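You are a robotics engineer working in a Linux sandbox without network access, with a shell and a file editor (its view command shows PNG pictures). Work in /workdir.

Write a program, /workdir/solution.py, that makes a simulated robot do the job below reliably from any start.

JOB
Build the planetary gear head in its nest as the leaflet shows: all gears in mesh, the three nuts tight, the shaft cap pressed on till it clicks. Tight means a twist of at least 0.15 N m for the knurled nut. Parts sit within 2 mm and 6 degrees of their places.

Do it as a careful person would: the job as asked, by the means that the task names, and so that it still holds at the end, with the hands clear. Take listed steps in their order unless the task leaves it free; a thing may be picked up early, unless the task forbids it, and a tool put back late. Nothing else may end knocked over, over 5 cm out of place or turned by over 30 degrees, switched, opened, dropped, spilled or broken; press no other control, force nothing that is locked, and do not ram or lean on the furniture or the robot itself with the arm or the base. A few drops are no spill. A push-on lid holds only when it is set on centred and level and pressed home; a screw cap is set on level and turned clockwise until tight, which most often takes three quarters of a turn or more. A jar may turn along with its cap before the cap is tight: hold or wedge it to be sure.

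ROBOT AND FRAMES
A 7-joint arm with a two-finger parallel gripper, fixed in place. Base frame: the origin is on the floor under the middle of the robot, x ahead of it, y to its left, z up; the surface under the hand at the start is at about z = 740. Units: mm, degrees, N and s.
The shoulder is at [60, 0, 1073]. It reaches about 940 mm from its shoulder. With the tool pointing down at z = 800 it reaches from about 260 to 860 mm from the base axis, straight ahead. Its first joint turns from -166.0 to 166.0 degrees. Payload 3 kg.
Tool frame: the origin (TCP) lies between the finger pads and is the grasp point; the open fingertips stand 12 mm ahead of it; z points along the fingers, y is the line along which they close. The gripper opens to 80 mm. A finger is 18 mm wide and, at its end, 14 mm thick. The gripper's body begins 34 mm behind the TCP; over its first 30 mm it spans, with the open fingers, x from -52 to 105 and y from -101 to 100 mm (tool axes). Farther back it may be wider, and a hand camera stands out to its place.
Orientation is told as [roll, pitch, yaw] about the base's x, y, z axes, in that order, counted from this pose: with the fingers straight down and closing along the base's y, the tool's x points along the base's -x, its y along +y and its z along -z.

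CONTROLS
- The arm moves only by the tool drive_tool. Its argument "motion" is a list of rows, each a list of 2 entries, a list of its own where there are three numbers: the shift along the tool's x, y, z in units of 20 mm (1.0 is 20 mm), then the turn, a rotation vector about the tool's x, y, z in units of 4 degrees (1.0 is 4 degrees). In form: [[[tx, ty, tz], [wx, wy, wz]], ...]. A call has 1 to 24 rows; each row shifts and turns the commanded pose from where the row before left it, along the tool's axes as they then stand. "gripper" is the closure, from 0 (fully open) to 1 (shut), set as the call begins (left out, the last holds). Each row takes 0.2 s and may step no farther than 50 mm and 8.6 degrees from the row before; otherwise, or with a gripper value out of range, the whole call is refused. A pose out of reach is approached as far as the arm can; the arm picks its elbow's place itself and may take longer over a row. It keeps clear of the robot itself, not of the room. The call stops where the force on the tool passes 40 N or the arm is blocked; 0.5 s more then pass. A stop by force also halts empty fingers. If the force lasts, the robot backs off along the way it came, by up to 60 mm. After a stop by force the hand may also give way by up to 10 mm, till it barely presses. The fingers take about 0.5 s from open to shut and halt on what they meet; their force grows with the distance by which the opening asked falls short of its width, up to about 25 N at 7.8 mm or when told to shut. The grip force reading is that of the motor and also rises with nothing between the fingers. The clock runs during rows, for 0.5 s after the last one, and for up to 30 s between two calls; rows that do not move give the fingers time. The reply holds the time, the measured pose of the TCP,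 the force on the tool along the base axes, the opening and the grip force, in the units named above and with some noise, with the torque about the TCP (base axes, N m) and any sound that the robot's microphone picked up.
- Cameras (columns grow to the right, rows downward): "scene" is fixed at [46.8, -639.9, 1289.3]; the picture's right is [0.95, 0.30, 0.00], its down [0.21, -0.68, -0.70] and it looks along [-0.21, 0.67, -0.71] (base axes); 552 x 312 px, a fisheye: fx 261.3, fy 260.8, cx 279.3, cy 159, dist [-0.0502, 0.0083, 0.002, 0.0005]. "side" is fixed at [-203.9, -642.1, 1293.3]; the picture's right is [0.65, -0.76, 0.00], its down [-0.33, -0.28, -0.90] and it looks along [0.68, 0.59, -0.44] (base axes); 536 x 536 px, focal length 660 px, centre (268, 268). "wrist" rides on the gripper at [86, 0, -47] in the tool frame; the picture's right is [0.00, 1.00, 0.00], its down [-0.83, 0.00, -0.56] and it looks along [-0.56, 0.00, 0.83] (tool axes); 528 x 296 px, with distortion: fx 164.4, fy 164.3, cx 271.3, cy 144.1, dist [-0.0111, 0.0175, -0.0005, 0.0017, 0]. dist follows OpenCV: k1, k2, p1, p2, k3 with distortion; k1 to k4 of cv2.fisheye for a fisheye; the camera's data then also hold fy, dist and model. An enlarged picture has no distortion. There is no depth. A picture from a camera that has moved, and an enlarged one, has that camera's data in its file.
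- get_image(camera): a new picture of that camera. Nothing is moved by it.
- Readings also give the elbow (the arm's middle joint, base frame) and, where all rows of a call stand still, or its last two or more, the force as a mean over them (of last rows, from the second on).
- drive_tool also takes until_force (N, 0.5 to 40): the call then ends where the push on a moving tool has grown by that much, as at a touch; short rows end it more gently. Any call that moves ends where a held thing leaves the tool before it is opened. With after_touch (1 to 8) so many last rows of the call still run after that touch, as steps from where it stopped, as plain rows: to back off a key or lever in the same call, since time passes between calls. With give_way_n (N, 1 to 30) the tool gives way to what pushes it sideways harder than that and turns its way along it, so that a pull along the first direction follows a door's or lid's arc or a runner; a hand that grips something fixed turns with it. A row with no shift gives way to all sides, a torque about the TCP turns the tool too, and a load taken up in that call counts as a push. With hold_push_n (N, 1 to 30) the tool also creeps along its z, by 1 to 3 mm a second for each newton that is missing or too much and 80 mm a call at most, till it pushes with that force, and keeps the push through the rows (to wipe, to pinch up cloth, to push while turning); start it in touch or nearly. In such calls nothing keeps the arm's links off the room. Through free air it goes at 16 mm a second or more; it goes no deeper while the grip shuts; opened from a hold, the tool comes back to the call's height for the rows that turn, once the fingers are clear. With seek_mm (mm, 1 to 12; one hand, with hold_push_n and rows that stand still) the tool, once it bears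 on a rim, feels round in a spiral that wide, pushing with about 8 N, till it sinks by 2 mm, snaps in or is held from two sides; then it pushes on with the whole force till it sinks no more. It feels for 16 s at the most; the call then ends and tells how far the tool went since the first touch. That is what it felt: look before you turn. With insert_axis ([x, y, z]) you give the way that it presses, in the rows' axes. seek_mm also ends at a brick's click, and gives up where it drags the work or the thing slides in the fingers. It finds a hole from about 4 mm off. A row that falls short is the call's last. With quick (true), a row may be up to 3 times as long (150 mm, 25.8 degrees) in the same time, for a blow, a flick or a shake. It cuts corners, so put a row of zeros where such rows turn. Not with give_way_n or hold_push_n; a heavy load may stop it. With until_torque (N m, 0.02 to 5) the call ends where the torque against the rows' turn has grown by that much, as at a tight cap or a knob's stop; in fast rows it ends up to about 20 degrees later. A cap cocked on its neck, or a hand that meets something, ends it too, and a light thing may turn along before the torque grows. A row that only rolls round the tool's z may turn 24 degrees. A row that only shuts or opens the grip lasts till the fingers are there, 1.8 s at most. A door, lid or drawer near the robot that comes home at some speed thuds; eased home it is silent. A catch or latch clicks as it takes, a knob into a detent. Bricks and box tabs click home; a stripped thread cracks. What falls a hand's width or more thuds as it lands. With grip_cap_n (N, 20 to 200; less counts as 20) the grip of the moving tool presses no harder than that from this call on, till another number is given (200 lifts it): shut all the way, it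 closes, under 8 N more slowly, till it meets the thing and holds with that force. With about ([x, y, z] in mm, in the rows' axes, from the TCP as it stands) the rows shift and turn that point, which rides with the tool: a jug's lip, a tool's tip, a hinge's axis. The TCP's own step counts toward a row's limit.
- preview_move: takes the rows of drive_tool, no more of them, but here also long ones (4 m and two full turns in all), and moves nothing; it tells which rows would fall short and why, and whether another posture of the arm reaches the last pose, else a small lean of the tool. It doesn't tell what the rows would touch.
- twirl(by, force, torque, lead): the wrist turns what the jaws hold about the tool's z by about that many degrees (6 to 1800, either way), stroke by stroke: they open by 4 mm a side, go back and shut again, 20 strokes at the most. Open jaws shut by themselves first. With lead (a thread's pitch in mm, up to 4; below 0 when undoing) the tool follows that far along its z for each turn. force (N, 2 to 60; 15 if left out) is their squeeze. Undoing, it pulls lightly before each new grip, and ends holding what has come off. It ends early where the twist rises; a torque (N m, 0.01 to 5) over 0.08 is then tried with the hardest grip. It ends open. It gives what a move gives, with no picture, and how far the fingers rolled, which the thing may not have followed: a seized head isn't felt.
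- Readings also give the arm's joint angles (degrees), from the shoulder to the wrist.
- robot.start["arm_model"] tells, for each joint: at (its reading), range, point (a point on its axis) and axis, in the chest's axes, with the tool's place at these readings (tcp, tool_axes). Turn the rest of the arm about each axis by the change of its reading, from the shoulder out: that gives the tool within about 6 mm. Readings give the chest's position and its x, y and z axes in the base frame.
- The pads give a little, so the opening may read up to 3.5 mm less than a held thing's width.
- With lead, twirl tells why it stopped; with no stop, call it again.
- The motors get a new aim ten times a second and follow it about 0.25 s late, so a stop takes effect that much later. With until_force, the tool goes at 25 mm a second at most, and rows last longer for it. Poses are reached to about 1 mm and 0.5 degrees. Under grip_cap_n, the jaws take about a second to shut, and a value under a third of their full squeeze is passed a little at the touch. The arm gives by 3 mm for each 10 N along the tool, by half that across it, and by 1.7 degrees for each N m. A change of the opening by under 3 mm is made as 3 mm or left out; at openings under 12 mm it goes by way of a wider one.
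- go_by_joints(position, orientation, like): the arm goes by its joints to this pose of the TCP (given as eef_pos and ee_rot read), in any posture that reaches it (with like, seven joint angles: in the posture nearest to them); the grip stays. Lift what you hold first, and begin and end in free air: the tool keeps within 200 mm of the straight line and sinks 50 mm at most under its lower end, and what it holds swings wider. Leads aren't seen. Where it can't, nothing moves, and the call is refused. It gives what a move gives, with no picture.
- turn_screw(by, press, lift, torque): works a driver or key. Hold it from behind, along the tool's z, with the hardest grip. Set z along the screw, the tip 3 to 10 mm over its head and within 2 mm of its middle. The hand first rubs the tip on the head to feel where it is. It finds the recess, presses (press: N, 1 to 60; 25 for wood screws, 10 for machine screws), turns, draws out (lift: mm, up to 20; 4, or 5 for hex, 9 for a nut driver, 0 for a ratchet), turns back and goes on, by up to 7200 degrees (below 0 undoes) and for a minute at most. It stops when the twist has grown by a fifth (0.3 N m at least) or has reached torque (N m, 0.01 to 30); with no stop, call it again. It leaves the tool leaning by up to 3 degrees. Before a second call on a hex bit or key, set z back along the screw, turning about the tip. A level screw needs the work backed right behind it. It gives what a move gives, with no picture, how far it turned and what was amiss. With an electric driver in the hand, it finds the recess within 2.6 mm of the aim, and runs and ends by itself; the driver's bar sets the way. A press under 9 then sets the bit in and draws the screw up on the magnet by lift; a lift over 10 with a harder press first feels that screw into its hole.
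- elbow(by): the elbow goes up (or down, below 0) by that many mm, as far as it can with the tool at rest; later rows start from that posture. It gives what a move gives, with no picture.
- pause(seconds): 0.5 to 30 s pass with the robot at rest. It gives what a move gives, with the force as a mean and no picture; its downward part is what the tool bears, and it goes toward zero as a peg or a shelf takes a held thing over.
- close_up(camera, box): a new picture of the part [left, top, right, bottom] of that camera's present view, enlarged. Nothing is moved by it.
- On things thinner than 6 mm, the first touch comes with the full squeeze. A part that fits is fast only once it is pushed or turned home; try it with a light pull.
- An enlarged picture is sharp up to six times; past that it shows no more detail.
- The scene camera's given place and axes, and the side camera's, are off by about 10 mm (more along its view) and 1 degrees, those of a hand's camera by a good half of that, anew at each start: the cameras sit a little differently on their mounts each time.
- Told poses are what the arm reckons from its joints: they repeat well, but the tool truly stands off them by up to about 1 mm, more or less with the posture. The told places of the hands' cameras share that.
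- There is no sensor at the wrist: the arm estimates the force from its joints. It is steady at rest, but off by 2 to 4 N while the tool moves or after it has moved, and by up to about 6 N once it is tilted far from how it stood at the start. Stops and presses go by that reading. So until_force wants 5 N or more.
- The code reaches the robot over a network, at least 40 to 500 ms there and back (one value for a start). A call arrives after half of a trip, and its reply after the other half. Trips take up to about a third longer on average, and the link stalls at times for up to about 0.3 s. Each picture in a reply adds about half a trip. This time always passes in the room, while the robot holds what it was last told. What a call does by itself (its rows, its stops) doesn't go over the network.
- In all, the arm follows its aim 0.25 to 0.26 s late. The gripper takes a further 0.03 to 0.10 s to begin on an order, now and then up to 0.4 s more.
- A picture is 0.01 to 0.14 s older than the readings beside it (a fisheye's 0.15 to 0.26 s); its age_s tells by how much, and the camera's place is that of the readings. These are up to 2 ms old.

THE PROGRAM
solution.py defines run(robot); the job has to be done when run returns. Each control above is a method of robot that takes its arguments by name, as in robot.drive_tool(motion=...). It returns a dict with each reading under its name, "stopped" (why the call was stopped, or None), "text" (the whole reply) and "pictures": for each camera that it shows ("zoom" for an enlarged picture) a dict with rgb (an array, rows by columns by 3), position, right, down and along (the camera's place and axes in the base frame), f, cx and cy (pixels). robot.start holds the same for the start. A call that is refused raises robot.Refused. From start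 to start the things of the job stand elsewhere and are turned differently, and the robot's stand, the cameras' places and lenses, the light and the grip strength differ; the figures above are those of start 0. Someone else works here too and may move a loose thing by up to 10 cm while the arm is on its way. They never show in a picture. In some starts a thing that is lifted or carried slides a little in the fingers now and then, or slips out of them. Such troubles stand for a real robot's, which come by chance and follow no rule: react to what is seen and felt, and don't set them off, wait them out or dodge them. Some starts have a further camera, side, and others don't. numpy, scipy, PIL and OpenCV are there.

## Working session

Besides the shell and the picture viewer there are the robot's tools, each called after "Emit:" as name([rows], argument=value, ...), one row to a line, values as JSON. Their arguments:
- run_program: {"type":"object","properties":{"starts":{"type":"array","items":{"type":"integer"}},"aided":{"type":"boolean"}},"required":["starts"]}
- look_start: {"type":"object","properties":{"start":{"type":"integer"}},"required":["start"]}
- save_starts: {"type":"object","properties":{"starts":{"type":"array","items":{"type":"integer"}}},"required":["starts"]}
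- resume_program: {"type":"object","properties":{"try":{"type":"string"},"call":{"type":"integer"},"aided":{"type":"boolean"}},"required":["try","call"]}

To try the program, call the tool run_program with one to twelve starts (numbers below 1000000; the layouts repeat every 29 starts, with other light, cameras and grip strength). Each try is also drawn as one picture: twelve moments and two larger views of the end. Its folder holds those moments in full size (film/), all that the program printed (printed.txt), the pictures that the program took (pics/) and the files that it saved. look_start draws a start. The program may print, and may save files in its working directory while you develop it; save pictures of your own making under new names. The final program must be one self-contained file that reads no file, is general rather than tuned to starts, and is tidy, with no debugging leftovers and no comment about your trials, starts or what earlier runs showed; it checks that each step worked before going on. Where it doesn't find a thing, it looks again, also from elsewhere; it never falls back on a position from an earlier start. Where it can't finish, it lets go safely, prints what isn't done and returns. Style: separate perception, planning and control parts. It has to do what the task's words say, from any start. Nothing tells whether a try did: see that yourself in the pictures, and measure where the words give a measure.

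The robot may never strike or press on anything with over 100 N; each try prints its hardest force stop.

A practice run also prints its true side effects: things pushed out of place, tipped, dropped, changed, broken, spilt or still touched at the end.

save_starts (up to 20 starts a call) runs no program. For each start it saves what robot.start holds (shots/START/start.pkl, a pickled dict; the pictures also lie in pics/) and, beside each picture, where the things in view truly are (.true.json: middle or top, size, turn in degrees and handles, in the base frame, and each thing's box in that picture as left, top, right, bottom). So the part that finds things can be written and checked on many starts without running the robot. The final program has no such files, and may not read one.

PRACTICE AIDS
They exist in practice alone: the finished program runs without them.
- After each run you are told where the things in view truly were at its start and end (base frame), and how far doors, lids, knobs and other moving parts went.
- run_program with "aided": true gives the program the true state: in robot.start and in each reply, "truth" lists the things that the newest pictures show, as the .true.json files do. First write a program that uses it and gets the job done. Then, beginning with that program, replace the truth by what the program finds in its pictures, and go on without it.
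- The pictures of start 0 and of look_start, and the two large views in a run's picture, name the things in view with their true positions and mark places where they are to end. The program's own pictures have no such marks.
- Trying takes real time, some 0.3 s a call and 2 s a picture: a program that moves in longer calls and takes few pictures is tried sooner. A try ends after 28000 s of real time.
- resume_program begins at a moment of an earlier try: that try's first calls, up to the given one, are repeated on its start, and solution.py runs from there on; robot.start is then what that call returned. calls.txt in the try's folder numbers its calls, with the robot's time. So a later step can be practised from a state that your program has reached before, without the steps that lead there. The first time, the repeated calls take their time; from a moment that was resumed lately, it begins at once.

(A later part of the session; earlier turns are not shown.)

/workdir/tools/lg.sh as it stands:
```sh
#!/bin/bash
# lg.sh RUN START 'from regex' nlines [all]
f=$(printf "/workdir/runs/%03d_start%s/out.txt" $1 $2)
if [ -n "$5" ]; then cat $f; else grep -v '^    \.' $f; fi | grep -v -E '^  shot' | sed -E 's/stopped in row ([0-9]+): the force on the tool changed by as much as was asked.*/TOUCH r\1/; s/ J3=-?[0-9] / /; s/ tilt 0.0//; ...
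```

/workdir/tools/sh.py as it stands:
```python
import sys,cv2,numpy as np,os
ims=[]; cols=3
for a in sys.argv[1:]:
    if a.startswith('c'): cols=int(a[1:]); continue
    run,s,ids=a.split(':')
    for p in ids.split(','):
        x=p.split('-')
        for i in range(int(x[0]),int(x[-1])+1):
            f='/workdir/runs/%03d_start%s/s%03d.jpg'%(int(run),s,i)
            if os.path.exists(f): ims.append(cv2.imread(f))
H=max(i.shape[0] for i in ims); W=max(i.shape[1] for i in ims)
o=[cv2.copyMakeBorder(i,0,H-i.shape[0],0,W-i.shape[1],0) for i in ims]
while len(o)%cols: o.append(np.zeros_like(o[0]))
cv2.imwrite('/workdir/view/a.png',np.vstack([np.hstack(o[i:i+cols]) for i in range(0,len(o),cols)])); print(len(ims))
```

```bash
cd /workdir; bash tools/lg.sh 39 131 'STEP knurled nut/1' 150
```

```text
==== STEP knurled nut/1 call 536 real 2272
  plan (None, False) None
> look_closely knurled nut [801.61 459.27 740.60] yaw -0.0 31.77
  identify look_closely [801.15 458.99] -> knurled nut [801.35 459.32 740.60] yaw 0.0
  plan (None, False) None
> work_free knurled nut [801.35 459.32 740.60] yaw 0.0
> drag knurled nut [801.35 459.32 740.60] yaw 0.0
! drag the hand cannot get at the knurled nut
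! work_free the hand cannot get at the knurled nut
PRINT Trying again, as the hand cannot get at the knurled nut.
> recover knurled nut/1 the hand cannot get at the knurled nut
  plan (None, False) None
> look_closely knurled nut [801.35 459.32 740.60] yaw 0.0 31.78
  identify look_closely [804.36 465.03] -> knurled nut [802.36 459.36 740.60] yaw -0.0
  plan (None, False) None
> work_free knurled nut [802.36 459.36 740.60] yaw -0.0
> drag knurled nut [802.36 459.36 740.60] yaw -0.0
   #545 drive n1 gripp=0 t1014 [780.3 421.0 925.0] [0.3 -19.9 61.5] F[-2 1 -1] w80.0 g0 J7=-41 
   #547 elbow n0 by=200 t1019 [818.6 474.8 925.0] [-49.4 -10.4 141.5] F[-2 3 2] w80.0 g0 J3=26 J7=-134 out of reach, approached as far as the arm can: row 1
   #549 drive n18 until=6 t1025 [817.9 475.0 806.1] [-49.3 -10.4 141.5] F[-2 2 1] w80.0 g0 J3=29 J7=-138 TOUCH r14
     tips 19.5 
  plan (grip(255.0, 0.0) lean -34 gap 10, False) heading -105
   #552 drive n1 gripp=0.625 t1032 [809.6 431.2 816.3] [-49.4 -10.4 141.5] F[0 0 -2] w29.5 g0 J3=35 J7=-146 
> look_closely knurled nut [794.55 415.04 740.60] yaw -0.0 -105.00
  identify look_closely [793.86 414.85] -> knurled nut [803.86 457.80 746.03] yaw 59.5 tilt 60.6
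  plan (None, False) None
> work_free knurled nut [803.86 457.80 746.03] yaw 59.5 tilt 60.6
> drag knurled nut [803.86 457.80 746.03] yaw 59.5 tilt 60.6
   #556 drive n1 gripp=1 t1050 [715.1 393.8 844.1] [0.2 -0.1 -165.4] F[1 2 0] w0.0 g26 J3=11 J7=-159 
   #559 drive n21 until=6 t1062 [803.9 451.4 779.1] [-28.2 -22.6 112.1] F[1 1 0] w0.0 g26 J3=12 J7=-96 TOUCH r17
     tips -7.5 
  plan (grip(60.0, 0.0) lean 0 gap 10, True) heading 60
   #562 drive n1 gripp=0.625 t1068 [780.7 412.9 803.2] [-28.2 -22.6 112.0] F[0 3 1] w30.0 g0 J3=16 J7=-101 
> look_closely knurled nut [745.49 184.80 740.60] yaw -0.0 60.00
  identify look_closely [745.88 185.53] -> knurled nut [745.82 185.36 740.60] yaw 0.0
  plan (grip(60.0, 0.0) lean 0 gap 10, True) heading 60
> hover knurled nut [745.82 185.36 740.60] yaw 0.0 view grip(60.0, 0.0) lean 0 gap 10
  measure [745.84 185.28 741.05] yaw 0.0 moved [ 0.02 -0.07  0.45] score 0.80
> pick knurled nut [745.84 185.28 741.05] yaw 0.0 grip(60.0, 0.0) lean 0 gap 10
   #572 drive n4 until=8 t1083 [745.5 184.9 761.5] [-0.1 0.1 59.7] F[1 1 0] w30.0 g0 J3=-12 J7=-52 
     tips -25.1 
   #573 drive n1 gripp=1 t1084 [745.6 184.9 761.6] [-0.1 0.1 59.7] F[1 1 1] w18.8 g34 J3=-12 J7=-52 
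  shut [-0.58 -0.43 20.55] change [-0.09 -0.45  0.  ] [ 0. -0.  0.] score 0.93 
  QUICK seat 0.3530114872045014
  held knurled nut [-0.39  0.07 20.84] change [0.18 0.49 0.3 ] [-0.   -0.01  0.  ] score 0.95 
> set_down
  held knurled nut [-0.35  0.04 20.98] change [ 0.05 -0.03  0.14] [ 0.02 -0.07  0.  ] score 0.89 
   #584 drive n10 until=6 t1103 [221.4 488.1 761.4] [-0.1 0.3 116.7] F[0 2 1] w18.8 g34 J7=-39 TOUCH r9
     tips -25.2 load [-108.34 140.27 -34.18] yaw 12.0 tilt 0.1
   #585 drive n1 gripp=0.625 t1104 [221.4 488.1 761.4] [-0.1 0.3 116.7] F[0 2 0] w29.8 g0 J7=-39 
==== STEP knurled nut/2 call 586 real 2413
  plan (grip(0.0, 0.0) lean -47 gap 10, False) heading -121
> look_closely knurled nut [781.36 418.83 746.03] yaw 59.5 tilt 60.6 -120.52
  identify look_closely [777.   412.39] -> None
> survey fn [777.82 412.82 749.97] (320.00)
   #591 drive n1 gripp=0 t1116 [707.6 372.4 843.3] [-0.1 0.1 -150.8] F[-3 1 -1] w79.5 g0 J3=13 J7=-174 
  patches 1
  identify scan [800.33 453.34] -> knurled nut [803.97 458.06 746.32] yaw 60.5 tilt 60.5
  plan (None, False) None
> look_closely knurled nut [803.97 458.06 746.32] yaw 60.5 tilt 60.5 31.40
  identify look_closely [799.72 451.5 ] -> knurled nut [804.01 458.17 745.99] yaw 60.2 tilt 60.9
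  plan (None, False) None
> work_free knurled nut [804.01 458.17 745.99] yaw 60.2 tilt 60.9
> drag knurled nut [804.01 458.17 745.99] yaw 60.2 tilt 60.9
   #599 drive n1 gripp=1 t1142 [731.3 409.7 842.7] [-0.1 -0.1 -148.9] F[0 0 -1] w0.0 g19 J3=14 J7=-175 
   #602 drive n21 until=6 t1154 [805.3 452.4 779.6] [-28.2 -22.6 111.9] F[-1 2 2] w0.0 g19 J3=10 J7=-96 TOUCH r15
     tips -7.0 
  plan (grip(0.0, 0.0) lean -47 gap 10, False) heading -120
   #605 drive n1 gripp=0.625 t1161 [782.6 413.2 802.7] [-28.2 -22.6 111.9] F[1 3 0] w30.0 g0 J3=14 J7=-103 
> look_closely knurled nut [781.51 419.19 745.99] yaw 60.2 tilt 60.9 -119.84
  identify look_closely [777.21 412.68] -> None
> survey fn [778.03 413.13 749.89] (320.00)
   #609 drive n1 gripp=0 t1170 [708.4 372.1 844.2] [0.0 -0.2 -150.1] F[-1 2 -1] w79.8 g0 J3=15 J7=-173 
  patches 1
  identify scan [800.27 453.52] -> knurled nut [804.09 458.27 746.29] yaw 61.4 tilt 60.5
  plan (None, False) None
> look_closely knurled nut [804.09 458.27 746.29] yaw 61.4 tilt 60.5 31.40
  identify look_closely [799.94 451.64] -> knurled nut [804.22 458.67 745.88] yaw 61.2 tilt 60.7
  plan (None, False) None
> work_free knurled nut [804.22 458.67 745.88] yaw 61.2 tilt 60.7
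> drag knurled nut [804.22 458.67 745.88] yaw 61.2 tilt 60.7
   #617 drive n1 gripp=1 t1196 [731.9 410.0 843.6] [0.0 0.0 -149.0] F[0 1 -2] w0.0 g18 J3=16 J7=-174 
   #620 drive n21 until=6 t1208 [805.4 451.8 779.6] [-28.2 -23.0 112.0] F[-2 3 0] w0.0 g18 J3=13 J7=-95 TOUCH r17
     tips -7.0 
  plan (grip(0.0, 0.0) lean -47 gap 10, False) heading -119
   #623 drive n1 gripp=0.625 t1214 [783.7 413.2 802.8] [-28.2 -23.0 112.0] F[-1 1 2] w30.0 g0 J3=17 J7=-100 
> look_closely knurled nut [781.72 419.70 745.88] yaw 61.2 tilt 60.7 -118.65
  identify look_closely [777.53 413.08] -> None
> survey fn [778.37 413.58 749.8 ] (320.00)
   #627 drive n1 gripp=0 t1224 [710.0 371.7 844.2] [-0.2 -0.1 -148.9] F[0 0 0] w79.5 g0 J3=20 J7=-173 
  patches 1
  identify scan [801.38 453.74] -> knurled nut [804.39 458.65 746.28] yaw 63.1 tilt 60.5
  plan (None, False) None
> look_closely knurled nut [804.39 458.65 746.28] yaw 63.1 tilt 60.5 31.40
  identify look_closely [800.36 451.91] -> knurled nut [804.46 458.81 746.06] yaw 62.8 tilt 60.8
  plan (None, False) None
> work_free knurled nut [804.46 458.81 746.06] yaw 62.8 tilt 60.8
> drag knurled nut [804.46 458.81 746.06] yaw 62.8 tilt 60.8
   #635 drive n1 gripp=1 t1250 [733.1 410.1 843.3] [0.1 -0.2 -148.8] F[1 1 1] w0.0 g26 J3=19 J7=-173 
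   #638 drive n21 until=6 t1261 [806.5 452.8 779.7] [-28.0 -22.9 112.0] F[2 1 1] w0.0 g27 J3=16 J7=-93 TOUCH r16
     tips -6.9 
  plan (grip(180.0, 0.0) lean 22 gap 10, False) heading 63
   #641 drive n1 gripp=0.625 t1268 [784.1 413.6 803.1] [-28.0 -22.9 112.0] F[0 1 0] w30.0 g0 J3=19 J7=-98 
> look_closely knurled nut [781.96 419.84 746.06] yaw 62.8 tilt 60.8 63.13
  identify look_closely [777.83 413.3 ] -> None
> survey fn [778.8  413.61 749.97] (320.00)
   #645 drive n1 gripp=0 t1278 [703.3 388.1 844.5] [-0.1 -0.1 -162.2] F[-3 1 -1] w79.8 g0 J3=20 J7=-158 
  patches 1
  identify scan [801.3  453.79] -> knurled nut [804.23 458.77 746.31] yaw 64.8 tilt 60.5
  plan (None, False) None
> look_closely knurled nut [804.23 458.77 746.31] yaw 64.8 tilt 60.5 31.40
  identify look_closely [800.39 451.97] -> knurled nut [804.60 459.32 746.15] yaw 64.4 tilt 60.8
  plan (None, False) None
> work_free knurled nut [804.60 459.32 746.15] yaw 64.4 tilt 60.8
> drag knurled nut [804.60 459.32 746.15] yaw 64.4 tilt 60.8
   #653 drive n1 gripp=1 t1302 [733.3 409.9 844.0] [-0.1 0.0 -149.0] F[0 1 1] w0.0 g19 J3=22 J7=-172 
   #656 drive n21 until=6 t1314 [807.4 452.7 779.8] [-28.0 -22.8 111.9] F[-1 4 0] w0.0 g18 J3=17 J7=-92 TOUCH r16
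     tips -6.8 
  plan (grip(180.0, 0.0) lean 22 gap 10, False) heading 65
   #659 drive n1 gripp=0.625 t1320 [784.4 413.8 803.3] [-28.0 -22.8 111.8] F[0 4 0] w30.0 g0 J3=21 J7=-95 
> look_closely knurled nut [782.10 420.35 746.15] yaw 64.4 tilt 60.8 64.97
  identify look_closely [778.25 413.65] -> None
> survey fn [779.15 414.02 750.05] (320.00)
   #664 drive n1 gripp=0 t1331 [703.1 386.2 844.3] [0.0 -0.2 -160.2] F[1 0 -1] w80.0 g0 J3=22 J7=-159 
  patches 1
  identify scan [801.86 453.8 ] -> knurled nut [804.69 459.14 746.34] yaw 65.2 tilt 60.2
PRINT Trying again, as the knurled nut does not come to stand where it can be taken.
> recover knurled nut/2 the knurled nut does not come to stand where it can be taken
  plan (None, False) None
> look_closely knurled nut [804.69 459.14 746.34] yaw 65.2 tilt 60.2 31.40
   #670 elbow n0 by=200 t1342 [732.6 410.4 987.1] [0.0 0.2 -148.5] F[0 3 0] w80.0 g0 J3=26 J7=-173 out of reach, approached as far as the arm can: row 1
  identify look_closely [801.01 452.3 ] -> knurled nut [804.57 459.69 746.09] yaw 65.3 tilt 60.4
  plan (None, False) None
> work_free knurled nut [804.57 459.69 746.09] yaw 65.3 tilt 60.4
> drag knurled nut [804.57 459.69 746.09] yaw 65.3 tilt 60.4
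   #673 drive n1 gripp=1 t1362 [732.2 409.7 842.8] [0.1 -0.3 -148.5] F[1 1 0] w0.0 g27 J3=24 J7=-172 
   #675 elbow n0 by=200 t1368 [801.4 454.8 894.9] [-33.5 -22.7 128.1] F[-1 1 0] w0.0 g26 J3=16 J7=-114 out of reach, approached as far as the arm can: row 1
   #677 drive n21 until=6 t1375 [803.7 453.8 780.1] [-34.0 -22.7 128.8] F[-1 1 2] w0.0 g26 J3=19 J7=-118 TOUCH r16
     tips -6.5 
  plan (grip(0.0, 0.0) lean -47 gap 10, False) heading -114
   #680 drive n1 gripp=0.625 t1382 [768.6 424.5 807.8] [-34.1 -22.7 128.8] F[0 3 0] w30.0 g0 J3=24 J7=-124 
> look_closely knurled nut [770.09 430.76 746.09] yaw 65.3 tilt 60.4 -114.47
  identify look_closely [766.49 423.85] -> None
> survey fn [767.21 424.43 750.03] (320.00)
   #685 drive n1 gripp=0 t1391 [701.4 376.9 843.5] [0.0 0.0 -144.4] F[1 1 -1] w79.8 g0 J3=15 J7=-178 
  patches 1
  identify scan [800.88 455.2 ] -> knurled nut [804.33 459.56 746.46] yaw 65.7 tilt 60.6
  plan (None, False) None
> look_closely knurled nut [804.33 459.56 746.46] yaw 65.7 tilt 60.6 31.44
  identify look_closely [800.61 452.66] -> knurled nut [804.57 459.97 746.25] yaw 65.4 tilt 61.0
```

```bash
cd /workdir; sed -n '300,336p' src/60_job.py; cat tools/allgrips.py
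```

```text
        arm.open_to(opening)
        arm.travel(raised(tool, 18))
        if arm.feel(18, 8.0, 3.0) and arm.tool[2, 3] > tool[2, 3] + 4:
            raise Trouble(f"the fingers met something on their way to the {thing.shape.name}")
        arm.shut()
        if arm.opening < LEAST_OPENING:
            raise Trouble(f"the fingers did not get hold of the {thing.shape.name}")
        self.bench.loose.remove(thing)
        arm.load = replace(load_of(thing, arm.tool), askew=True)
        arm.rise(14, 3.5)
        self.set_down()

    def drag(self, thing):
        """Draws the thing to a better place with a fingertip."""
        arm = self.arm
        opening, tool, shift = plan_drag(thing, self.bench)
        arm.open_to(opening)
        arm.travel(raised(tool, 10))
        if not arm.feel(10 + (thing.top - thing.floor) / 2, step=1.0):
            raise Trouble(f"the {thing.shape.name} cannot be felt where it was seen")
        pressed = raised(arm.goal, -1.2)
        arm.drive([pressed] * 2 + line(pressed, shifted(pressed, shift), 3.0))
        thing.frame = shifted(thing.frame, shift)
        arm.rise_clear()

    def look_at_load(self):
        """Measures how the part sits in the hand now."""
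        load = self.arm.load
        held = load.at(self.arm.tool)
        view = self.camera.framing(np.concatenate([held.hull(3), held.hull(3) - 6 * UP]))
        frame, score = fit_held(load.shape, held.frame, view)
        if score > LEAST_AGREEMENT:
            load.grasp = inverse(self.arm.tool) @ frame

    def set_down(self):
        """Stands the load on a free place of the mat."""
        arm, load = self.arm, self.arm.load
exec(open('/workdir/tools/dev.py').read())
class H(Handler):
    def __init__(s,b): s.bench=b
best=pickle.load(open('/workdir/tools/benches.pkl','rb'))
def bench_of(b):
    T=lambda L:[Thing(SHAPES[n],f) for n,f in L]
    blocks=[]
    for n,o in b['blocks']:
        k=Block.__new__(Block); k.normals,k.offsets=n,o; blocks.append(k)
    return Bench(b['table'],b['nest'],blocks,T(b['fixed']),T(b['loose']),[SHAPES[n] for n in b['wanted']])
def simulate(b,out):
    h=H(b); pins=None
    def take(t,seats):
        g,ready=h.plan_grip(t,seats)
        try: look_pose(t.hull(),heading_of(g.tool_for(t)) if g else azimuth_of(t.middle),max(150,t.top-b.table+120),b)
        except Trouble: out.append('NOLOOK '+t.shape.name)
        rough=not g and lies_tilted(t.frame) and plan_rough_grip(t,b)
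        if rough:
            L=replace(load_of(t,rough[1]),askew=True); b.loose.remove(t); b.loose.append(L.at(plan_set_down(L,rough[1],b))); out.append('ROUGH %s %d'%(t.shape.name,rough[0])); return False
        if not g:
            o,tool,sh=plan_drag(t,b); t.frame=shifted(t.frame,sh); out.append('DRAG %s open %d lean %d heading %d stretch %d gap %.1f body %d'%(t.shape.name,o,lean_of(tool),heading_of(tool)-azimuth_of(tool[:3,3]),stretch_of(tool),b.obstacles(without=t).gap(swept_points(tool,hand_points(o))),body_height(tool)-b.table)); return False
        tool=g.tool_for(t); L=load_of(t,tool); b.loose.remove(t)
        if ready: return L
        sd=plan_set_down(L,tool,b); st=L.at(sd); rest=L.shape.falls_to(tilt_of(st.frame))
        yaw=bearing_of(st.frame[:3,2]) if 0<rest<180 else yaw_of(st.frame)
        b.loose.append(Thing(L.shape,resting_pose(L.shape,rest,yaw,np.array([*st.middle[:2],b.table]))))
        out.append('move %s(%d,lean %d->%d)'%(t.shape.name,tilt_of(t.frame),g.lean,rest)); return False
    for step in STEPS:
        for _ in range(6):
            w=[t for t in b.loose if overhangs_nest(t,b)]
            if w: take(w[0],[])
        seats=seats_of(step,b.base,pins)
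        for _ in range(7):
            c=[t for t in b.loose if t.shape is step.shape]
            if not c: out.append('(no %s)'%step.shape.name); L=None; break
            L=take(min(c,key=lambda t:(tilt_of(t.frame)>10,level_distance(t.middle,b.nest[:3,3]))),seats)
            if L: break
        else: out.append('NEVER '+step.shape.name)
        seat=best_seat(L,seats,b.obstacles())[1] if L else seats[0]
        if step.shape in (OUTPUT_CARRIER,STAGE_CARRIER): pins=upright(transform(seat,HOLDS[step.shape].top*UP),yaw_of(seat))
        b.fixed.append(Thing(step.shape,seat)); b.wanted.remove(step.shape)
if __name__=='__main__':
  for k,(src_,d) in sorted(best.items()):
    out=[]
    try: simulate(bench_of(d),out)
    except Trouble as e: out.append('TROUBLE %s'%e)
    print(k,'; '.join(out),flush=True)
```

```bash
cd /workdir; ls runs/039_start131 | head -20; ls runs/039_start131/film | head -20; cat src/40_plan.py
```

```text
calls.txt
film
film.png
out.txt
pics
printed.txt
rec.pkl
s001.jpg
s002.jpg
s003.jpg
s004.jpg
s005.jpg
s006.jpg
s007.jpg
s008.jpg
s009.jpg
s010.jpg
s011.jpg
s012.jpg
s013.jpg
00_0s.png
01_56s.png
02_137s.png
03_249s.png
04_397s.png
05_611s.png
06_840s.png
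07_1111s.png
08_1371s.png
09_1702s.png
10_2122s.png
11_2537s.png


# ======================================================================================
# Planning: reach, clearance and ways
# ======================================================================================

SHOULDER = np.array([60.0, 0.0, 1073.0])
WRIST_BEHIND, WRIST_ASIDE = 207.0, 88.0
WRIST_NEAREST, WRIST_EASY, WRIST_FARTHEST = 228.0, 706.0, 716.0
EASY_RADIUS = 510.0
UPPER_ARM, FOREARM, FOREARM_KINK = 326.6, 392.8, 12.1
ROLL_MIDDLE, ROLL_SPAN, WIDEST_TWIST, LEAST_BEND = -45.0, 150.0, 80.0, -24.0
TRAVEL_MARGIN, TRAVEL_HEADROOM = 16.0, 12.0
TRAVEL_STEP, RISE_STEP, SINK_STEP = 30.0, 16.0, 10.0


def azimuth_of(point):
    return bearing_of(point - SHOULDER)


@dataclass
class Posture:
    """The place of the wrist, and the angles of the arm's last three joints."""
    wrist: np.ndarray
    twist: float
    bend: float
    roll: float


def arm_posture(tool):
    """The arm at this pose with its elbow up."""
    axis = tool[:3, 2]
    behind = tool[:3, 3] - WRIST_BEHIND * axis
    outward = direction(azimuth_of(behind))
    for _ in range(4):
        reach = behind - WRIST_ASIDE * outward - SHOULDER
        stretch, ahead, left = np.linalg.norm(reach), *direction(bearing_of(reach) + np.array([0, 90]))
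        spread = np.clip((stretch ** 2 + FOREARM ** 2 - UPPER_ARM ** 2) / (2 * stretch * FOREARM), -1, 1)
        pitch = np.arcsin(reach[2] / stretch) - np.arccos(spread) - np.radians(FOREARM_KINK)
        forearm = np.cos(pitch) * ahead + np.sin(pitch) * UP
        across = np.cross(forearm, axis)
        hinge = unit(np.copysign(1, across @ left) * across + 0.03 * left)
        outward = unit(np.cross(axis, hinge))
    twist, bend, roll = np.degrees([np.arccos(np.clip(hinge @ left, -1, 1)), np.arctan2(across @ hinge, forearm @ axis),
                                    np.arctan2(outward @ tool[:3, 1], -outward @ tool[:3, 0])])
    return Posture(behind - WRIST_ASIDE * outward, twist, bend, ROLL_MIDDLE + wrap(roll - ROLL_MIDDLE))


def stretch_of(tool):
    """How far the arm must stretch from the shoulder to the wrist for this pose."""
    return float(np.linalg.norm(arm_posture(tool).wrist - SHOULDER))


def wrist_turn(tool):
    """How far the last joint stands from the middle of its range."""
    return abs(arm_posture(tool).roll - ROLL_MIDDLE)


def split_pose(tool):
    """A tool pose as its heading, counted from the arm's azimuth, and the tilt laid over that."""
    across = np.cross(-UP, tool[:3, 2])
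    tilt = unit(across) * np.degrees(np.arctan2(np.linalg.norm(across), -tool[2, 2]))
    heading = heading_of(pose(axes=rotation(-tilt) @ tool[:3, :3])) - azimuth_of(tool[:3, 3])
    roll = arm_posture(tool).roll
    return wrap(heading + roll) - roll, tilt


def lean_of(tool):
    return 180 - tilt_of(tool)


def reachable(tool, farthest=WRIST_FARTHEST):
    """With the wrist nearly straight, the arm may leave the twist to its last joint, which needs room for it."""
    posture = arm_posture(tool)
    roll = abs(posture.roll - ROLL_MIDDLE) + posture.twist * (abs(posture.bend) < 25)
    return (WRIST_NEAREST <= np.linalg.norm(posture.wrist - SHOULDER) <= farthest
            and posture.twist < WIDEST_TWIST and posture.bend > LEAST_BEND and roll <= ROLL_SPAN)


def leaned_into_reach(tool):
    """The pose, leaned towards or away from the robot by as little as its reach needs."""
    across = direction(azimuth_of(tool[:3, 3]) + 90) * (1 if stretch_of(tool) < WRIST_NEAREST else -1)
    for lean in range(46):
        leaned = pose(tool[:3, 3], rotation(lean * across) @ tool[:3, :3])
        if WRIST_NEAREST <= stretch_of(leaned) <= WRIST_FARTHEST:
            return leaned
    return tool


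def box_points(box, step):
    """Points on the edges and the front face of a box."""
    ticks = [np.linspace(low, high, int(np.ceil((high - low) / step)) + 1) for low, high in box]
    grid = np.stack(np.meshgrid(*ticks), -1).reshape(-1, 3)
    sides = (grid == np.array(box)[:, 0]) | (grid == np.array(box)[:, 1])
    return grid[(sides.sum(1) >= 2) | (grid[:, 2] == box[2][1])]


@cache
def finger_points(opening):
    return np.concatenate([box_points(box, 4) for box in hand_boxes(opening)[:6]])


BODY_POINTS = np.concatenate(
    [box_points(box, 6) for box in hand_boxes(0)[6:7] + hand_boxes(0)[9:]]
    + [box_points(box, 14) for box in hand_boxes(0)[7:9] + [((-55, 55), (-55, 55), (-290, -130))]])


@cache
def hand_points(opening):
    """Points on the hand and the wrist, in the tool frame."""
    return np.concatenate([finger_points(opening), BODY_POINTS])


def swept_points(tool, points):
    """The hand's points at that pose, with points along the underside of the forearm."""
    wrist = arm_posture(tool).wrist
    along = wrist + np.arange(0, 241, 40)[:, None] * unit(SHOULDER - wrist)
    sides = 65 * np.array([-UP, direction(azimuth_of(wrist) + 90), direction(azimuth_of(wrist) - 90)])
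    return np.concatenate([transform(tool, points), (along[:, None] + sides).reshape(-1, 3)])


def line(start, end, step, turn=8.0):
    """Poses at even steps on the straight way to `end`."""
    swing = rotation_vector(start[:3, :3].T @ end[:3, :3])
    shift = end[:3, 3] - start[:3, 3]
    count = int(np.ceil(max(1, np.linalg.norm(shift) / step, np.linalg.norm(swing) / turn)))
    return [pose(start[:3, 3] + shift * share, start[:3, :3] @ rotation(swing * share))
            for share in np.arange(1, count + 1) / count]


def arc(start, end, height, dip):
    """Poses on a level way round the robot, drawn in towards it by `dip` in the middle."""
    ends = []
    for tool in (start, end):
        heading, tilt = split_pose(tool)
        ends.append(np.array([azimuth_of(tool[:3, 3]), level_distance(tool[:3, 3], SHOULDER), heading, *tilt]))
    change = ends[1] - ends[0]
    length = np.hypot(np.radians(change[0]) * max(ends[0][1], ends[1][1]), abs(change[1]) + 2 * dip)
    turn = np.hypot(change[0] + change[2], np.linalg.norm(change[3:]))
    poses = []
    for share in np.linspace(0, 1, 1 + int(np.ceil(max(1, length / TRAVEL_STEP, turn / 7.5)))):
        azimuth, radius, heading, *tilt = ends[0] + share * change
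        place = SHOULDER + max(radius - dip * np.sin(np.pi * share), min(radius, 340)) * direction(azimuth)
        level = tool_pose([*place[:2], height], azimuth + heading)
        poses.append(leaned_into_reach(pose(level[:3, 3], rotation(tilt) @ level[:3, :3])))
    return poses


def plan_way(start, end, points, bench):
    """Two lists of poses: one takes the hand's points up and across all obstacles, the other down to `end`."""
    obstacles = bench.obstacles()
    ways = []
    for dip in (0, 90, 180):
        height = max(start[2, 3], end[2, 3])
        for _ in range(6):
            across = arc(start, end, height, dip)
            clouds = [swept_points(tool, points) for tool in across]
            lacking = TRAVEL_HEADROOM - min(min(obstacles.headroom(cloud, TRAVEL_MARGIN),
                                                cloud[:, 2].min() - bench.loose_top) for cloud in clouds)
            if lacking <= 0:
                ways.append((height + dip / 3, across))
                break
            height += lacking + 0.5
        if ways and ways[0][0] < max(start[2, 3], end[2, 3], bench.table + 200) + 1:
            break
    if not ways:
        raise Trouble("there is no free way for the arm")
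    across = min(ways, key=lambda way: way[0])[1]
    rise = [leaned_into_reach(tool) for tool in line(start, across[0], RISE_STEP)]
    sink = [leaned_into_reach(tool) for tool in line(across[-1], end, SINK_STEP)[:-1]] + [end]
    return in_rows(start, rise + rise[-1:] + across[1:]), in_rows(across[-1], sink)


def in_rows(start, poses):
    """The poses, with more put between those that are too far apart for one row."""
    rows = [start]
    for tool in poses:
        rows += line(rows[-1], tool, TRAVEL_STEP * 1.3, 8.4)
    return rows[1:]


def overview(azimuth, bench, radius=400.0):
    """A pose high over the near part of the table."""
    return tool_pose([*(SHOULDER + radius * direction(azimuth))[:2], bench.table + 340], azimuth)


def camera_over(point, heading, lean):
    """The tool pose that has the camera at that point."""
    tool = tool_pose([0, 0, 0], heading, lean)
    return shifted(tool, point - transform(tool, CAMERA_ON_TOOL))


def in_free_air(tool, opening, bench, obstacles):
    cloud = swept_points(tool, hand_points(opening))
    return cloud[:, 2].min() > bench.loose_top + 4 and obstacles.gap(cloud) > 12


def bench_cells(bench):
    """Points all over the part of the table that can be reached."""
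    cells = plan_grid(bench.nest, np.arange(-200, 440, 40.0), np.arange(-600, 601, 40.0)).reshape(-1, 3)
    distances = np.linalg.norm((cells - SHOULDER)[:, :2], axis=1)
    free = [all(block.gap(cell[None]) > 0 for block in bench.blocks) for cell in cells]
    return cells[(distances > 200) & (distances < 920) & free]


def covered(cells, tool, bench):
    """Which cells the camera has in good view from that pose."""
    eye = transform(tool, CAMERA_ON_TOOL)
    rays = unit(cells - eye)
    across, down, along = (rays @ tool[:3, :3] @ CAMERA_AXES).T
    good = (rays[:, 2] < -0.76) & (np.abs(across) < 1.25 * along) & (down > -0.68 * along) & (down < 0.24 * along)
    for block in bench.blocks:
        good &= ~block.hides(cells, eye, 0.0)
    return good


def next_look(cells, height, start, opening, bench):
    """The pose, with the camera so high over the table, that shows the most of these cells."""
    options = []
    for cell in cells[::max(1, len(cells) // 40)]:
        azimuth = azimuth_of(cell)
        distance = level_distance(cell, SHOULDER)
        place = cell + direction(azimuth) * (np.clip(distance, 330, 760) - distance)
        for heading in azimuth + np.arange(-90, 181, 45):
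            tool = camera_over(place + height * UP, heading, -20.0)
            if reachable(tool, WRIST_EASY):
                effort = (abs(split_pose(tool)[0] - split_pose(start)[0]) / 2000
                          + level_distance(tool[:3, 3], start[:3, 3]) / 3000)
                options.append((covered(cells, tool, bench).sum() * (1 - effort), tool))
    obstacles = bench.obstacles()
    for gain, tool in sorted(options, key=lambda option: -option[0]):
        if gain > 0 and not bench.mishaps_at(tool) and in_free_air(tool, opening, bench, obstacles):
            return tool
    return None


def in_view(points, tool, bench):
    """Whether the camera has all the points in its picture from that pose, with no block in the way."""
    eye = transform(tool, CAMERA_ON_TOOL)
    across, down, along = ((points - eye) @ tool[:3, :3] @ CAMERA_AXES).T
    inside = (np.abs(across) < 1.4 * along) & (down > -0.82 * along) & (down < 0.3 * along)
    return inside.all() and not any(block.hides(points, eye, 0.0).any() for block in bench.blocks)


def look_pose(points, heading, height, bench):
    """A pose that shows the points from as nearly above as can be, at about that heading and height."""
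    middle, obstacles = points.mean(0) * [1, 1, 0], bench.obstacles()
    options = product((0, 30, -30, 60, -60, 90, -90, 135, -135, 180), (5, 25, 50, 90, 140), (0, -20, 20), (0, 50, 110))
    for turn, back, lean, higher in sorted(options, key=lambda option: np.abs(option) @ [1 / 50, 1 / 40, 1 / 15, 1 / 50]):
        eye = middle - back * direction(heading + turn) + (bench.table + height + higher) * UP
        tool = camera_over(eye, heading + turn, lean)
        if (reachable(tool, WRIST_EASY) and not bench.mishaps_at(tool) and in_view(points, tool, bench)
                and in_free_air(tool, FULL_OPENING, bench, obstacles)):
            return tool
    raise Trouble("there is no pose from which the camera could see that place")
```

View /workdir/runs/039_start131/film/09_1702s.png

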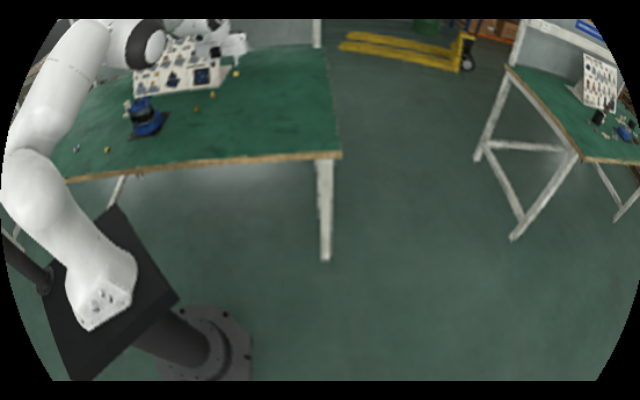

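```bash
cd /workdir; cat src/15_bench.py; grep -n -E 'shot' runs/039_start131/out.txt | sed -n '100,135p' | tr '\n' ' '; grep -n 'STEP knurled' runs/039_start131/out.txt
```

```text
# ======================================================================================
# The bench: what is known to stand where
# ======================================================================================

FAR = 30.0
LEAFLET_LEAN, LEAFLET_HEIGHT, LEAFLET_DEPTH = 25.0, 285.0, 230.0
WALL_BEHIND_NEST, WALL_HEIGHT = 520.0, 520.0
TABLE_FRONT, TABLE_HALF_WIDTH = 205.0, 640.0


class Block:
    """A convex solid that stands on the table, given by its faces: outward normal and offset."""

    def __init__(self, frame, faces):
        faces = np.array(faces, float)
        self.normals = faces[:, :3] @ frame[:3, :3].T
        self.offsets = faces[:, 3] + self.normals @ frame[:3, 3]

    def gap(self, points):
        return float((points @ self.normals.T - self.offsets).max(1).min())

    def headroom(self, points, margin):
        outside = points @ self.normals.T - self.offsets - margin
        roofs = self.normals[:, 2] > 0.1
        over = outside[np.all(outside[:, ~roofs] < 0, 1)]
        return float((over[:, roofs] / self.normals[roofs, 2]).max(1).min(initial=FAR))

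    def hides(self, points, eye, margin):
        rates = (points - eye) @ self.normals.T
        shares = (self.offsets + margin - self.normals @ eye) / np.where(np.abs(rates) < 1e-6, 1e-6, rates)
        enters, leaves = np.where(rates < 0, shares, 0).max(-1), np.where(rates >= 0, shares, 1).min(-1)
        return enters < np.minimum(leaves, 1)


def leaflet_block(foot, half_width):
    """The leaflet on its stand; `foot` is the middle of its front edge, with x pointing back."""
    lean = np.radians(LEAFLET_LEAN)
    return Block(foot, [(-np.cos(lean), 0, np.sin(lean), 0), (0, 0, 1, LEAFLET_HEIGHT), (1, 0, 0, LEAFLET_DEPTH),
                        (0, 1, 0, half_width), (0, -1, 0, half_width)])


def wall_block(nest):
    return Block(nest, [(-1, 0, 0, -WALL_BEHIND_NEST), (0, 0, 1, WALL_HEIGHT)])


def columns_of(things):
    """The things as upright tubes that stand on the table: x, y, top, bore radius, radius."""
    columns = []
    for thing in things:
        slope = np.sin(np.radians(tilt_of(thing.frame)))
        for x, y, bottom, top, bore, radius in thing.shape.solids:
            if slope < 0.1:
                ends = transform(thing.frame, [[x, y, bottom], [x, y, top]])
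                columns.append((*ends[1, :2], ends[:, 2].max() + slope * radius, bore if bore > 10 else -FAR, radius))
                continue
            rim = max(radius - 6, 0) * direction(np.arange(0, 360, 15 if radius > 6 else 360))
            for z in np.linspace(top, bottom, 2 + int((top - bottom) / 6)):
                columns += [(*point[:2], point[2] + slope * min(radius, 6), -FAR, min(radius, 6))
                            for point in transform(thing.frame, np.concatenate([rim, rim / 2]) + [x, y, z])]
    return np.array(columns).reshape(-1, 5)


class Obstacles:
    """Measures how far points are from things and blocks. Nothing can be passed from below."""

    def __init__(self, things, blocks=()):
        self.columns, self.blocks = columns_of(things), blocks

    def offsets(self, points):
        """For the points and the columns near each other: the gaps sideways and upwards."""
        points = points[points[:, 2] < self.columns[:, 2].max(initial=0) + FAR]
        low, high = points[:, :2].min(0, initial=1e4) - FAR, points[:, :2].max(0, initial=-1e4) + FAR
        middles, radii = self.columns[:, :2], self.columns[:, 4:]
        x, y, top, bore, radius = self.columns[np.all((middles + radii > low) & (middles - radii < high), 1)].T
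        out = np.hypot(points[:, :1] - x, points[:, 1:2] - y)
        return np.maximum(out - radius, bore - out), points[:, 2:] - top

    def gap(self, points):
        aside, above = self.offsets(points)
        gaps = np.where((aside > 0) & (above > 0), np.hypot(aside, above), np.maximum(aside, above))
        return min([float(gaps.min(initial=FAR))] + [block.gap(points) - 8 for block in self.blocks])

    def headroom(self, points, margin):
        """How far the points can sink till they meet something that is within the margin sideways."""
        aside, above = self.offsets(points)
        return min([float(above[aside < margin].min(initial=FAR))]
                   + [block.headroom(points, margin + 8) for block in self.blocks])


@dataclass
class Bench:
    table: float = 740.0
    nest: np.ndarray = None
    blocks: list = field(default_factory=list)
    fixed: list = field(default_factory=list)    # the nest, the holder and the parts built in
    loose: list = field(default_factory=list)    # the parts seen lying about
    wanted: list = field(default_factory=list)   # the shapes of all parts not yet built in
    mishaps: list = field(default_factory=list)  # tool poses at which the present step has gone wrong

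    @property
    def base(self):
        """The frame of the gear head, at the foot of its output flange."""
        return raised(self.nest, NEST_TOP)

    @property
    def loose_top(self):
        """No loose part reaches above this, wherever it has been moved."""
        return self.table + max([shape.height for shape in self.wanted] + [20.0]) + 6

    def spans(self, points):
        """Whether the points lie over the table."""
        local = transform(inverse(self.nest), points)
        return (local[..., 0] > -TABLE_FRONT) & (np.abs(local[..., 1]) < TABLE_HALF_WIDTH)

    def neighbours(self, thing):
        """The other things that are near enough to hide a part of it."""
        return [other for other in self.fixed + self.loose
                if other is not thing and level_distance(other.middle, thing.middle) < 90 + other.shape.radius]

    def mishaps_at(self, tool):
        """How often it has gone wrong with the hand at about that pose, or straight above it."""
        return sum(level_distance(tool[:3, 3], other[:3, 3]) < 25
                   and np.linalg.norm(rotation_vector(tool[:3, :3].T @ other[:3, :3])) < 14 for other in self.mishaps)

    def obstacles(self, without=None):
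        return Obstacles([thing for thing in self.fixed + self.loose if thing is not without], self.blocks)
885:  shot 100 measure 894:  shot 101 shut 901:  shot 102 held 906:  shot 103 held 919:  shot 104 id look_closely 925:  shot 105 scan 927:  shot 106 id scan 933:  shot 107 id look_closely 950:  shot 108 id look_closely 956:  shot 109 scan 958:  shot 110 id scan 964:  shot 111 id look_closely 981:  shot 112 id look_closely 987:  shot 113 scan 989:  shot 114 id scan 995:  shot 115 id look_closely 1012:  shot 116 id look_closely 1018:  shot 117 scan 1020:  shot 118 id scan 1026:  shot 119 id look_closely 1044:  shot 120 id look_closely 1050:  shot 121 scan 1052:  shot 122 id scan 1061:  shot 123 id look_closely 1080:  shot 124 id look_closely 1086:  shot 125 scan 1088:  shot 126 id scan 1094:  shot 127 id look_closely 1111:  shot 128 id look_closely 1117:  shot 129 scan 1119:  shot 130 id scan 1125:  shot 131 id look_closely 1143:  shot 132 id look_closely 1149:  shot 133 scan 1151:  shot 134 id scan 1157:  shot 135 id look_closely 786:==== STEP knurled nut/0 call 514 real 2242
823:==== STEP knurled nut/1 call 536 real 2272
912:==== STEP knurled nut/2 call 586 real 2413
```

```bash
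cd /workdir; python3 tools/sh.py 39:131:96,97,98,105,106,107 c3; sed -n '823,870p' runs/039_start131/out.txt | cut -c1-200
```

```text
6
==== STEP knurled nut/1 call 536 real 2272
  plan (None, False) None
> look_closely knurled nut [801.61 459.27 740.60] yaw -0.0 tilt 0.0 31.77
    .537 drive n24  t974 [702.0 410.0 893.1] [0.0 0.2 -170.0] F[-1 0 2] w29.8 g0 J3=14 J7=-152 
    .538 drive n3  t975 [732.5 416.1 893.2] [0.0 0.0 -148.2] F[-1 0 1] w29.8 g0 J3=17 J7=-174 
    .539 drive n2  t976 [732.4 415.7 892.9] [0.1 -0.1 -148.5] F[-1 1 0] w29.8 g0 J3=17 J7=-174 
  identify look_closely [801.15 458.99] -> knurled nut [801.35 459.32 740.60] yaw 0.0 tilt 0.0
  shot 96 id look_closely
  plan (None, False) None
> work_free knurled nut [801.35 459.32 740.60] yaw 0.0 tilt 0.0
> drag knurled nut [801.35 459.32 740.60] yaw 0.0 tilt 0.0
! drag the hand cannot get at the knurled nut
! work_free the hand cannot get at the knurled nut
PRINT Trying again, as the hand cannot get at the knurled nut.
> recover knurled nut/1 the hand cannot get at the knurled nut
  plan (None, False) None
> look_closely knurled nut [801.35 459.32 740.60] yaw 0.0 tilt 0.0 31.78
    .541 drive n24  t999 [766.3 413.9 925.0] [-2.2 -18.9 68.9] F[-1 2 1] w29.8 g0 J3=1 J7=-48 
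    .542 drive n1  t1000 [780.1 421.4 925.0] [0.3 -19.9 61.4] F[-1 2 -2] w29.8 g0 J3=-0 J7=-41 
    .543 drive n2  t1000 [780.3 421.0 925.0] [0.3 -19.9 61.5] F[-1 1 -1] w29.8 g0 J3=-0 J7=-41 
  identify look_closely [804.36 465.03] -> knurled nut [802.36 459.36 740.60] yaw -0.0 tilt 0.0
  shot 97 id look_closely
  plan (None, False) None
> work_free knurled nut [802.36 459.36 740.60] yaw -0.0 tilt 0.0
> drag knurled nut [802.36 459.36 740.60] yaw -0.0 tilt 0.0
   #545 drive n1 gripp=0 t1014 [780.3 421.0 925.0] [0.3 -19.9 61.5] F[-2 1 -1] w80.0 g0 J3=-0 J7=-41 
    .546 drive n13  t1018 [818.2 475.3 924.6] [-49.3 -10.3 141.6] F[-2 3 0] w80.0 g0 J3=32 J7=-128 
   #547 elbow n0 by=200 t1019 [818.6 474.8 925.0] [-49.4 -10.4 141.5] F[-2 3 2] w80.0 g0 J3=26 J7=-134 out of reach, approached as far as the arm can: row 1
    .548 drive n13  t1022 [817.7 475.3 814.8] [-49.4 -10.4 141.5] F[0 2 1] w80.0 g0 J3=29 J7=-139 
   #549 drive n18 until=6 t1025 [817.9 475.0 806.1] [-49.3 -10.4 141.5] F[-2 2 1] w80.0 g0 J3=29 J7=-138 stopped in row 14: the force on the tool changed by as much as was asked; the commanded pose no
     tips 19.5 
    .550 drive n17  t1029 [809.8 430.7 805.0] [-49.4 -10.4 141.5] F[1 0 -1] w80.0 g0 J3=35 J7=-146 
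    .551 drive n4  t1031 [809.7 431.0 816.4] [-49.4 -10.4 141.5] F[0 0 -1] w80.0 g0 J3=35 J7=-146 
  plan (grip(255.0, 0.0) lean -34 gap 10, False) heading -105
   #552 drive n1 gripp=0.625 t1032 [809.6 431.2 816.3] [-49.4 -10.4 141.5] F[0 0 -2] w29.5 g0 J3=35 J7=-146 
> look_closely knurled nut [794.55 415.04 740.60] yaw -0.0 tilt 0.0 -105.00
    .553 drive n15  t1036 [715.2 394.5 861.6] [0.3 -0.1 -165.2] F[-1 1 0] w29.5 g0 J3=11 J7=-159 
    .554 drive n3  t1037 [715.1 393.8 844.0] [0.2 -0.1 -165.4] F[1 2 0] w29.5 g0 J3=11 J7=-159 
  identify look_closely [793.86 414.85] -> knurled nut [803.86 457.80 746.03] yaw 59.5 tilt 60.6
  shot 98 id look_closely
  plan (None, False) None
> work_free knurled nut [803.86 457.80 746.03] yaw 59.5 tilt 60.6
> drag knurled nut [803.86 457.80 746.03] yaw 59.5 tilt 60.6
   #556 drive n1 gripp=1 t1050 [715.1 393.8 844.1] [0.2 -0.1 -165.4] F[1 2 0] w0.0 g26 J3=11 J7=-159 
    .557 drive n18  t1055 [803.9 451.7 896.2] [-28.1 -22.7 111.9] F[0 2 0] w0.0 g26 J3=10 J7=-93 
    .558 drive n12  t1058 [803.1 451.2 791.2] [-28.2 -22.6 112.1] F[-1 1 0] w0.0 g26 J3=12 J7=-96 
   #559 drive n21 until=6 t1062 [803.9 451.4 779.1] [-28.2 -22.6 112.1] F[1 1 0] w0.0 g26 J3=12 J7=-96 stopped in row 17: the force on the tool changed by as much as was asked; the commanded pose now 
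     tips -7.5 
```

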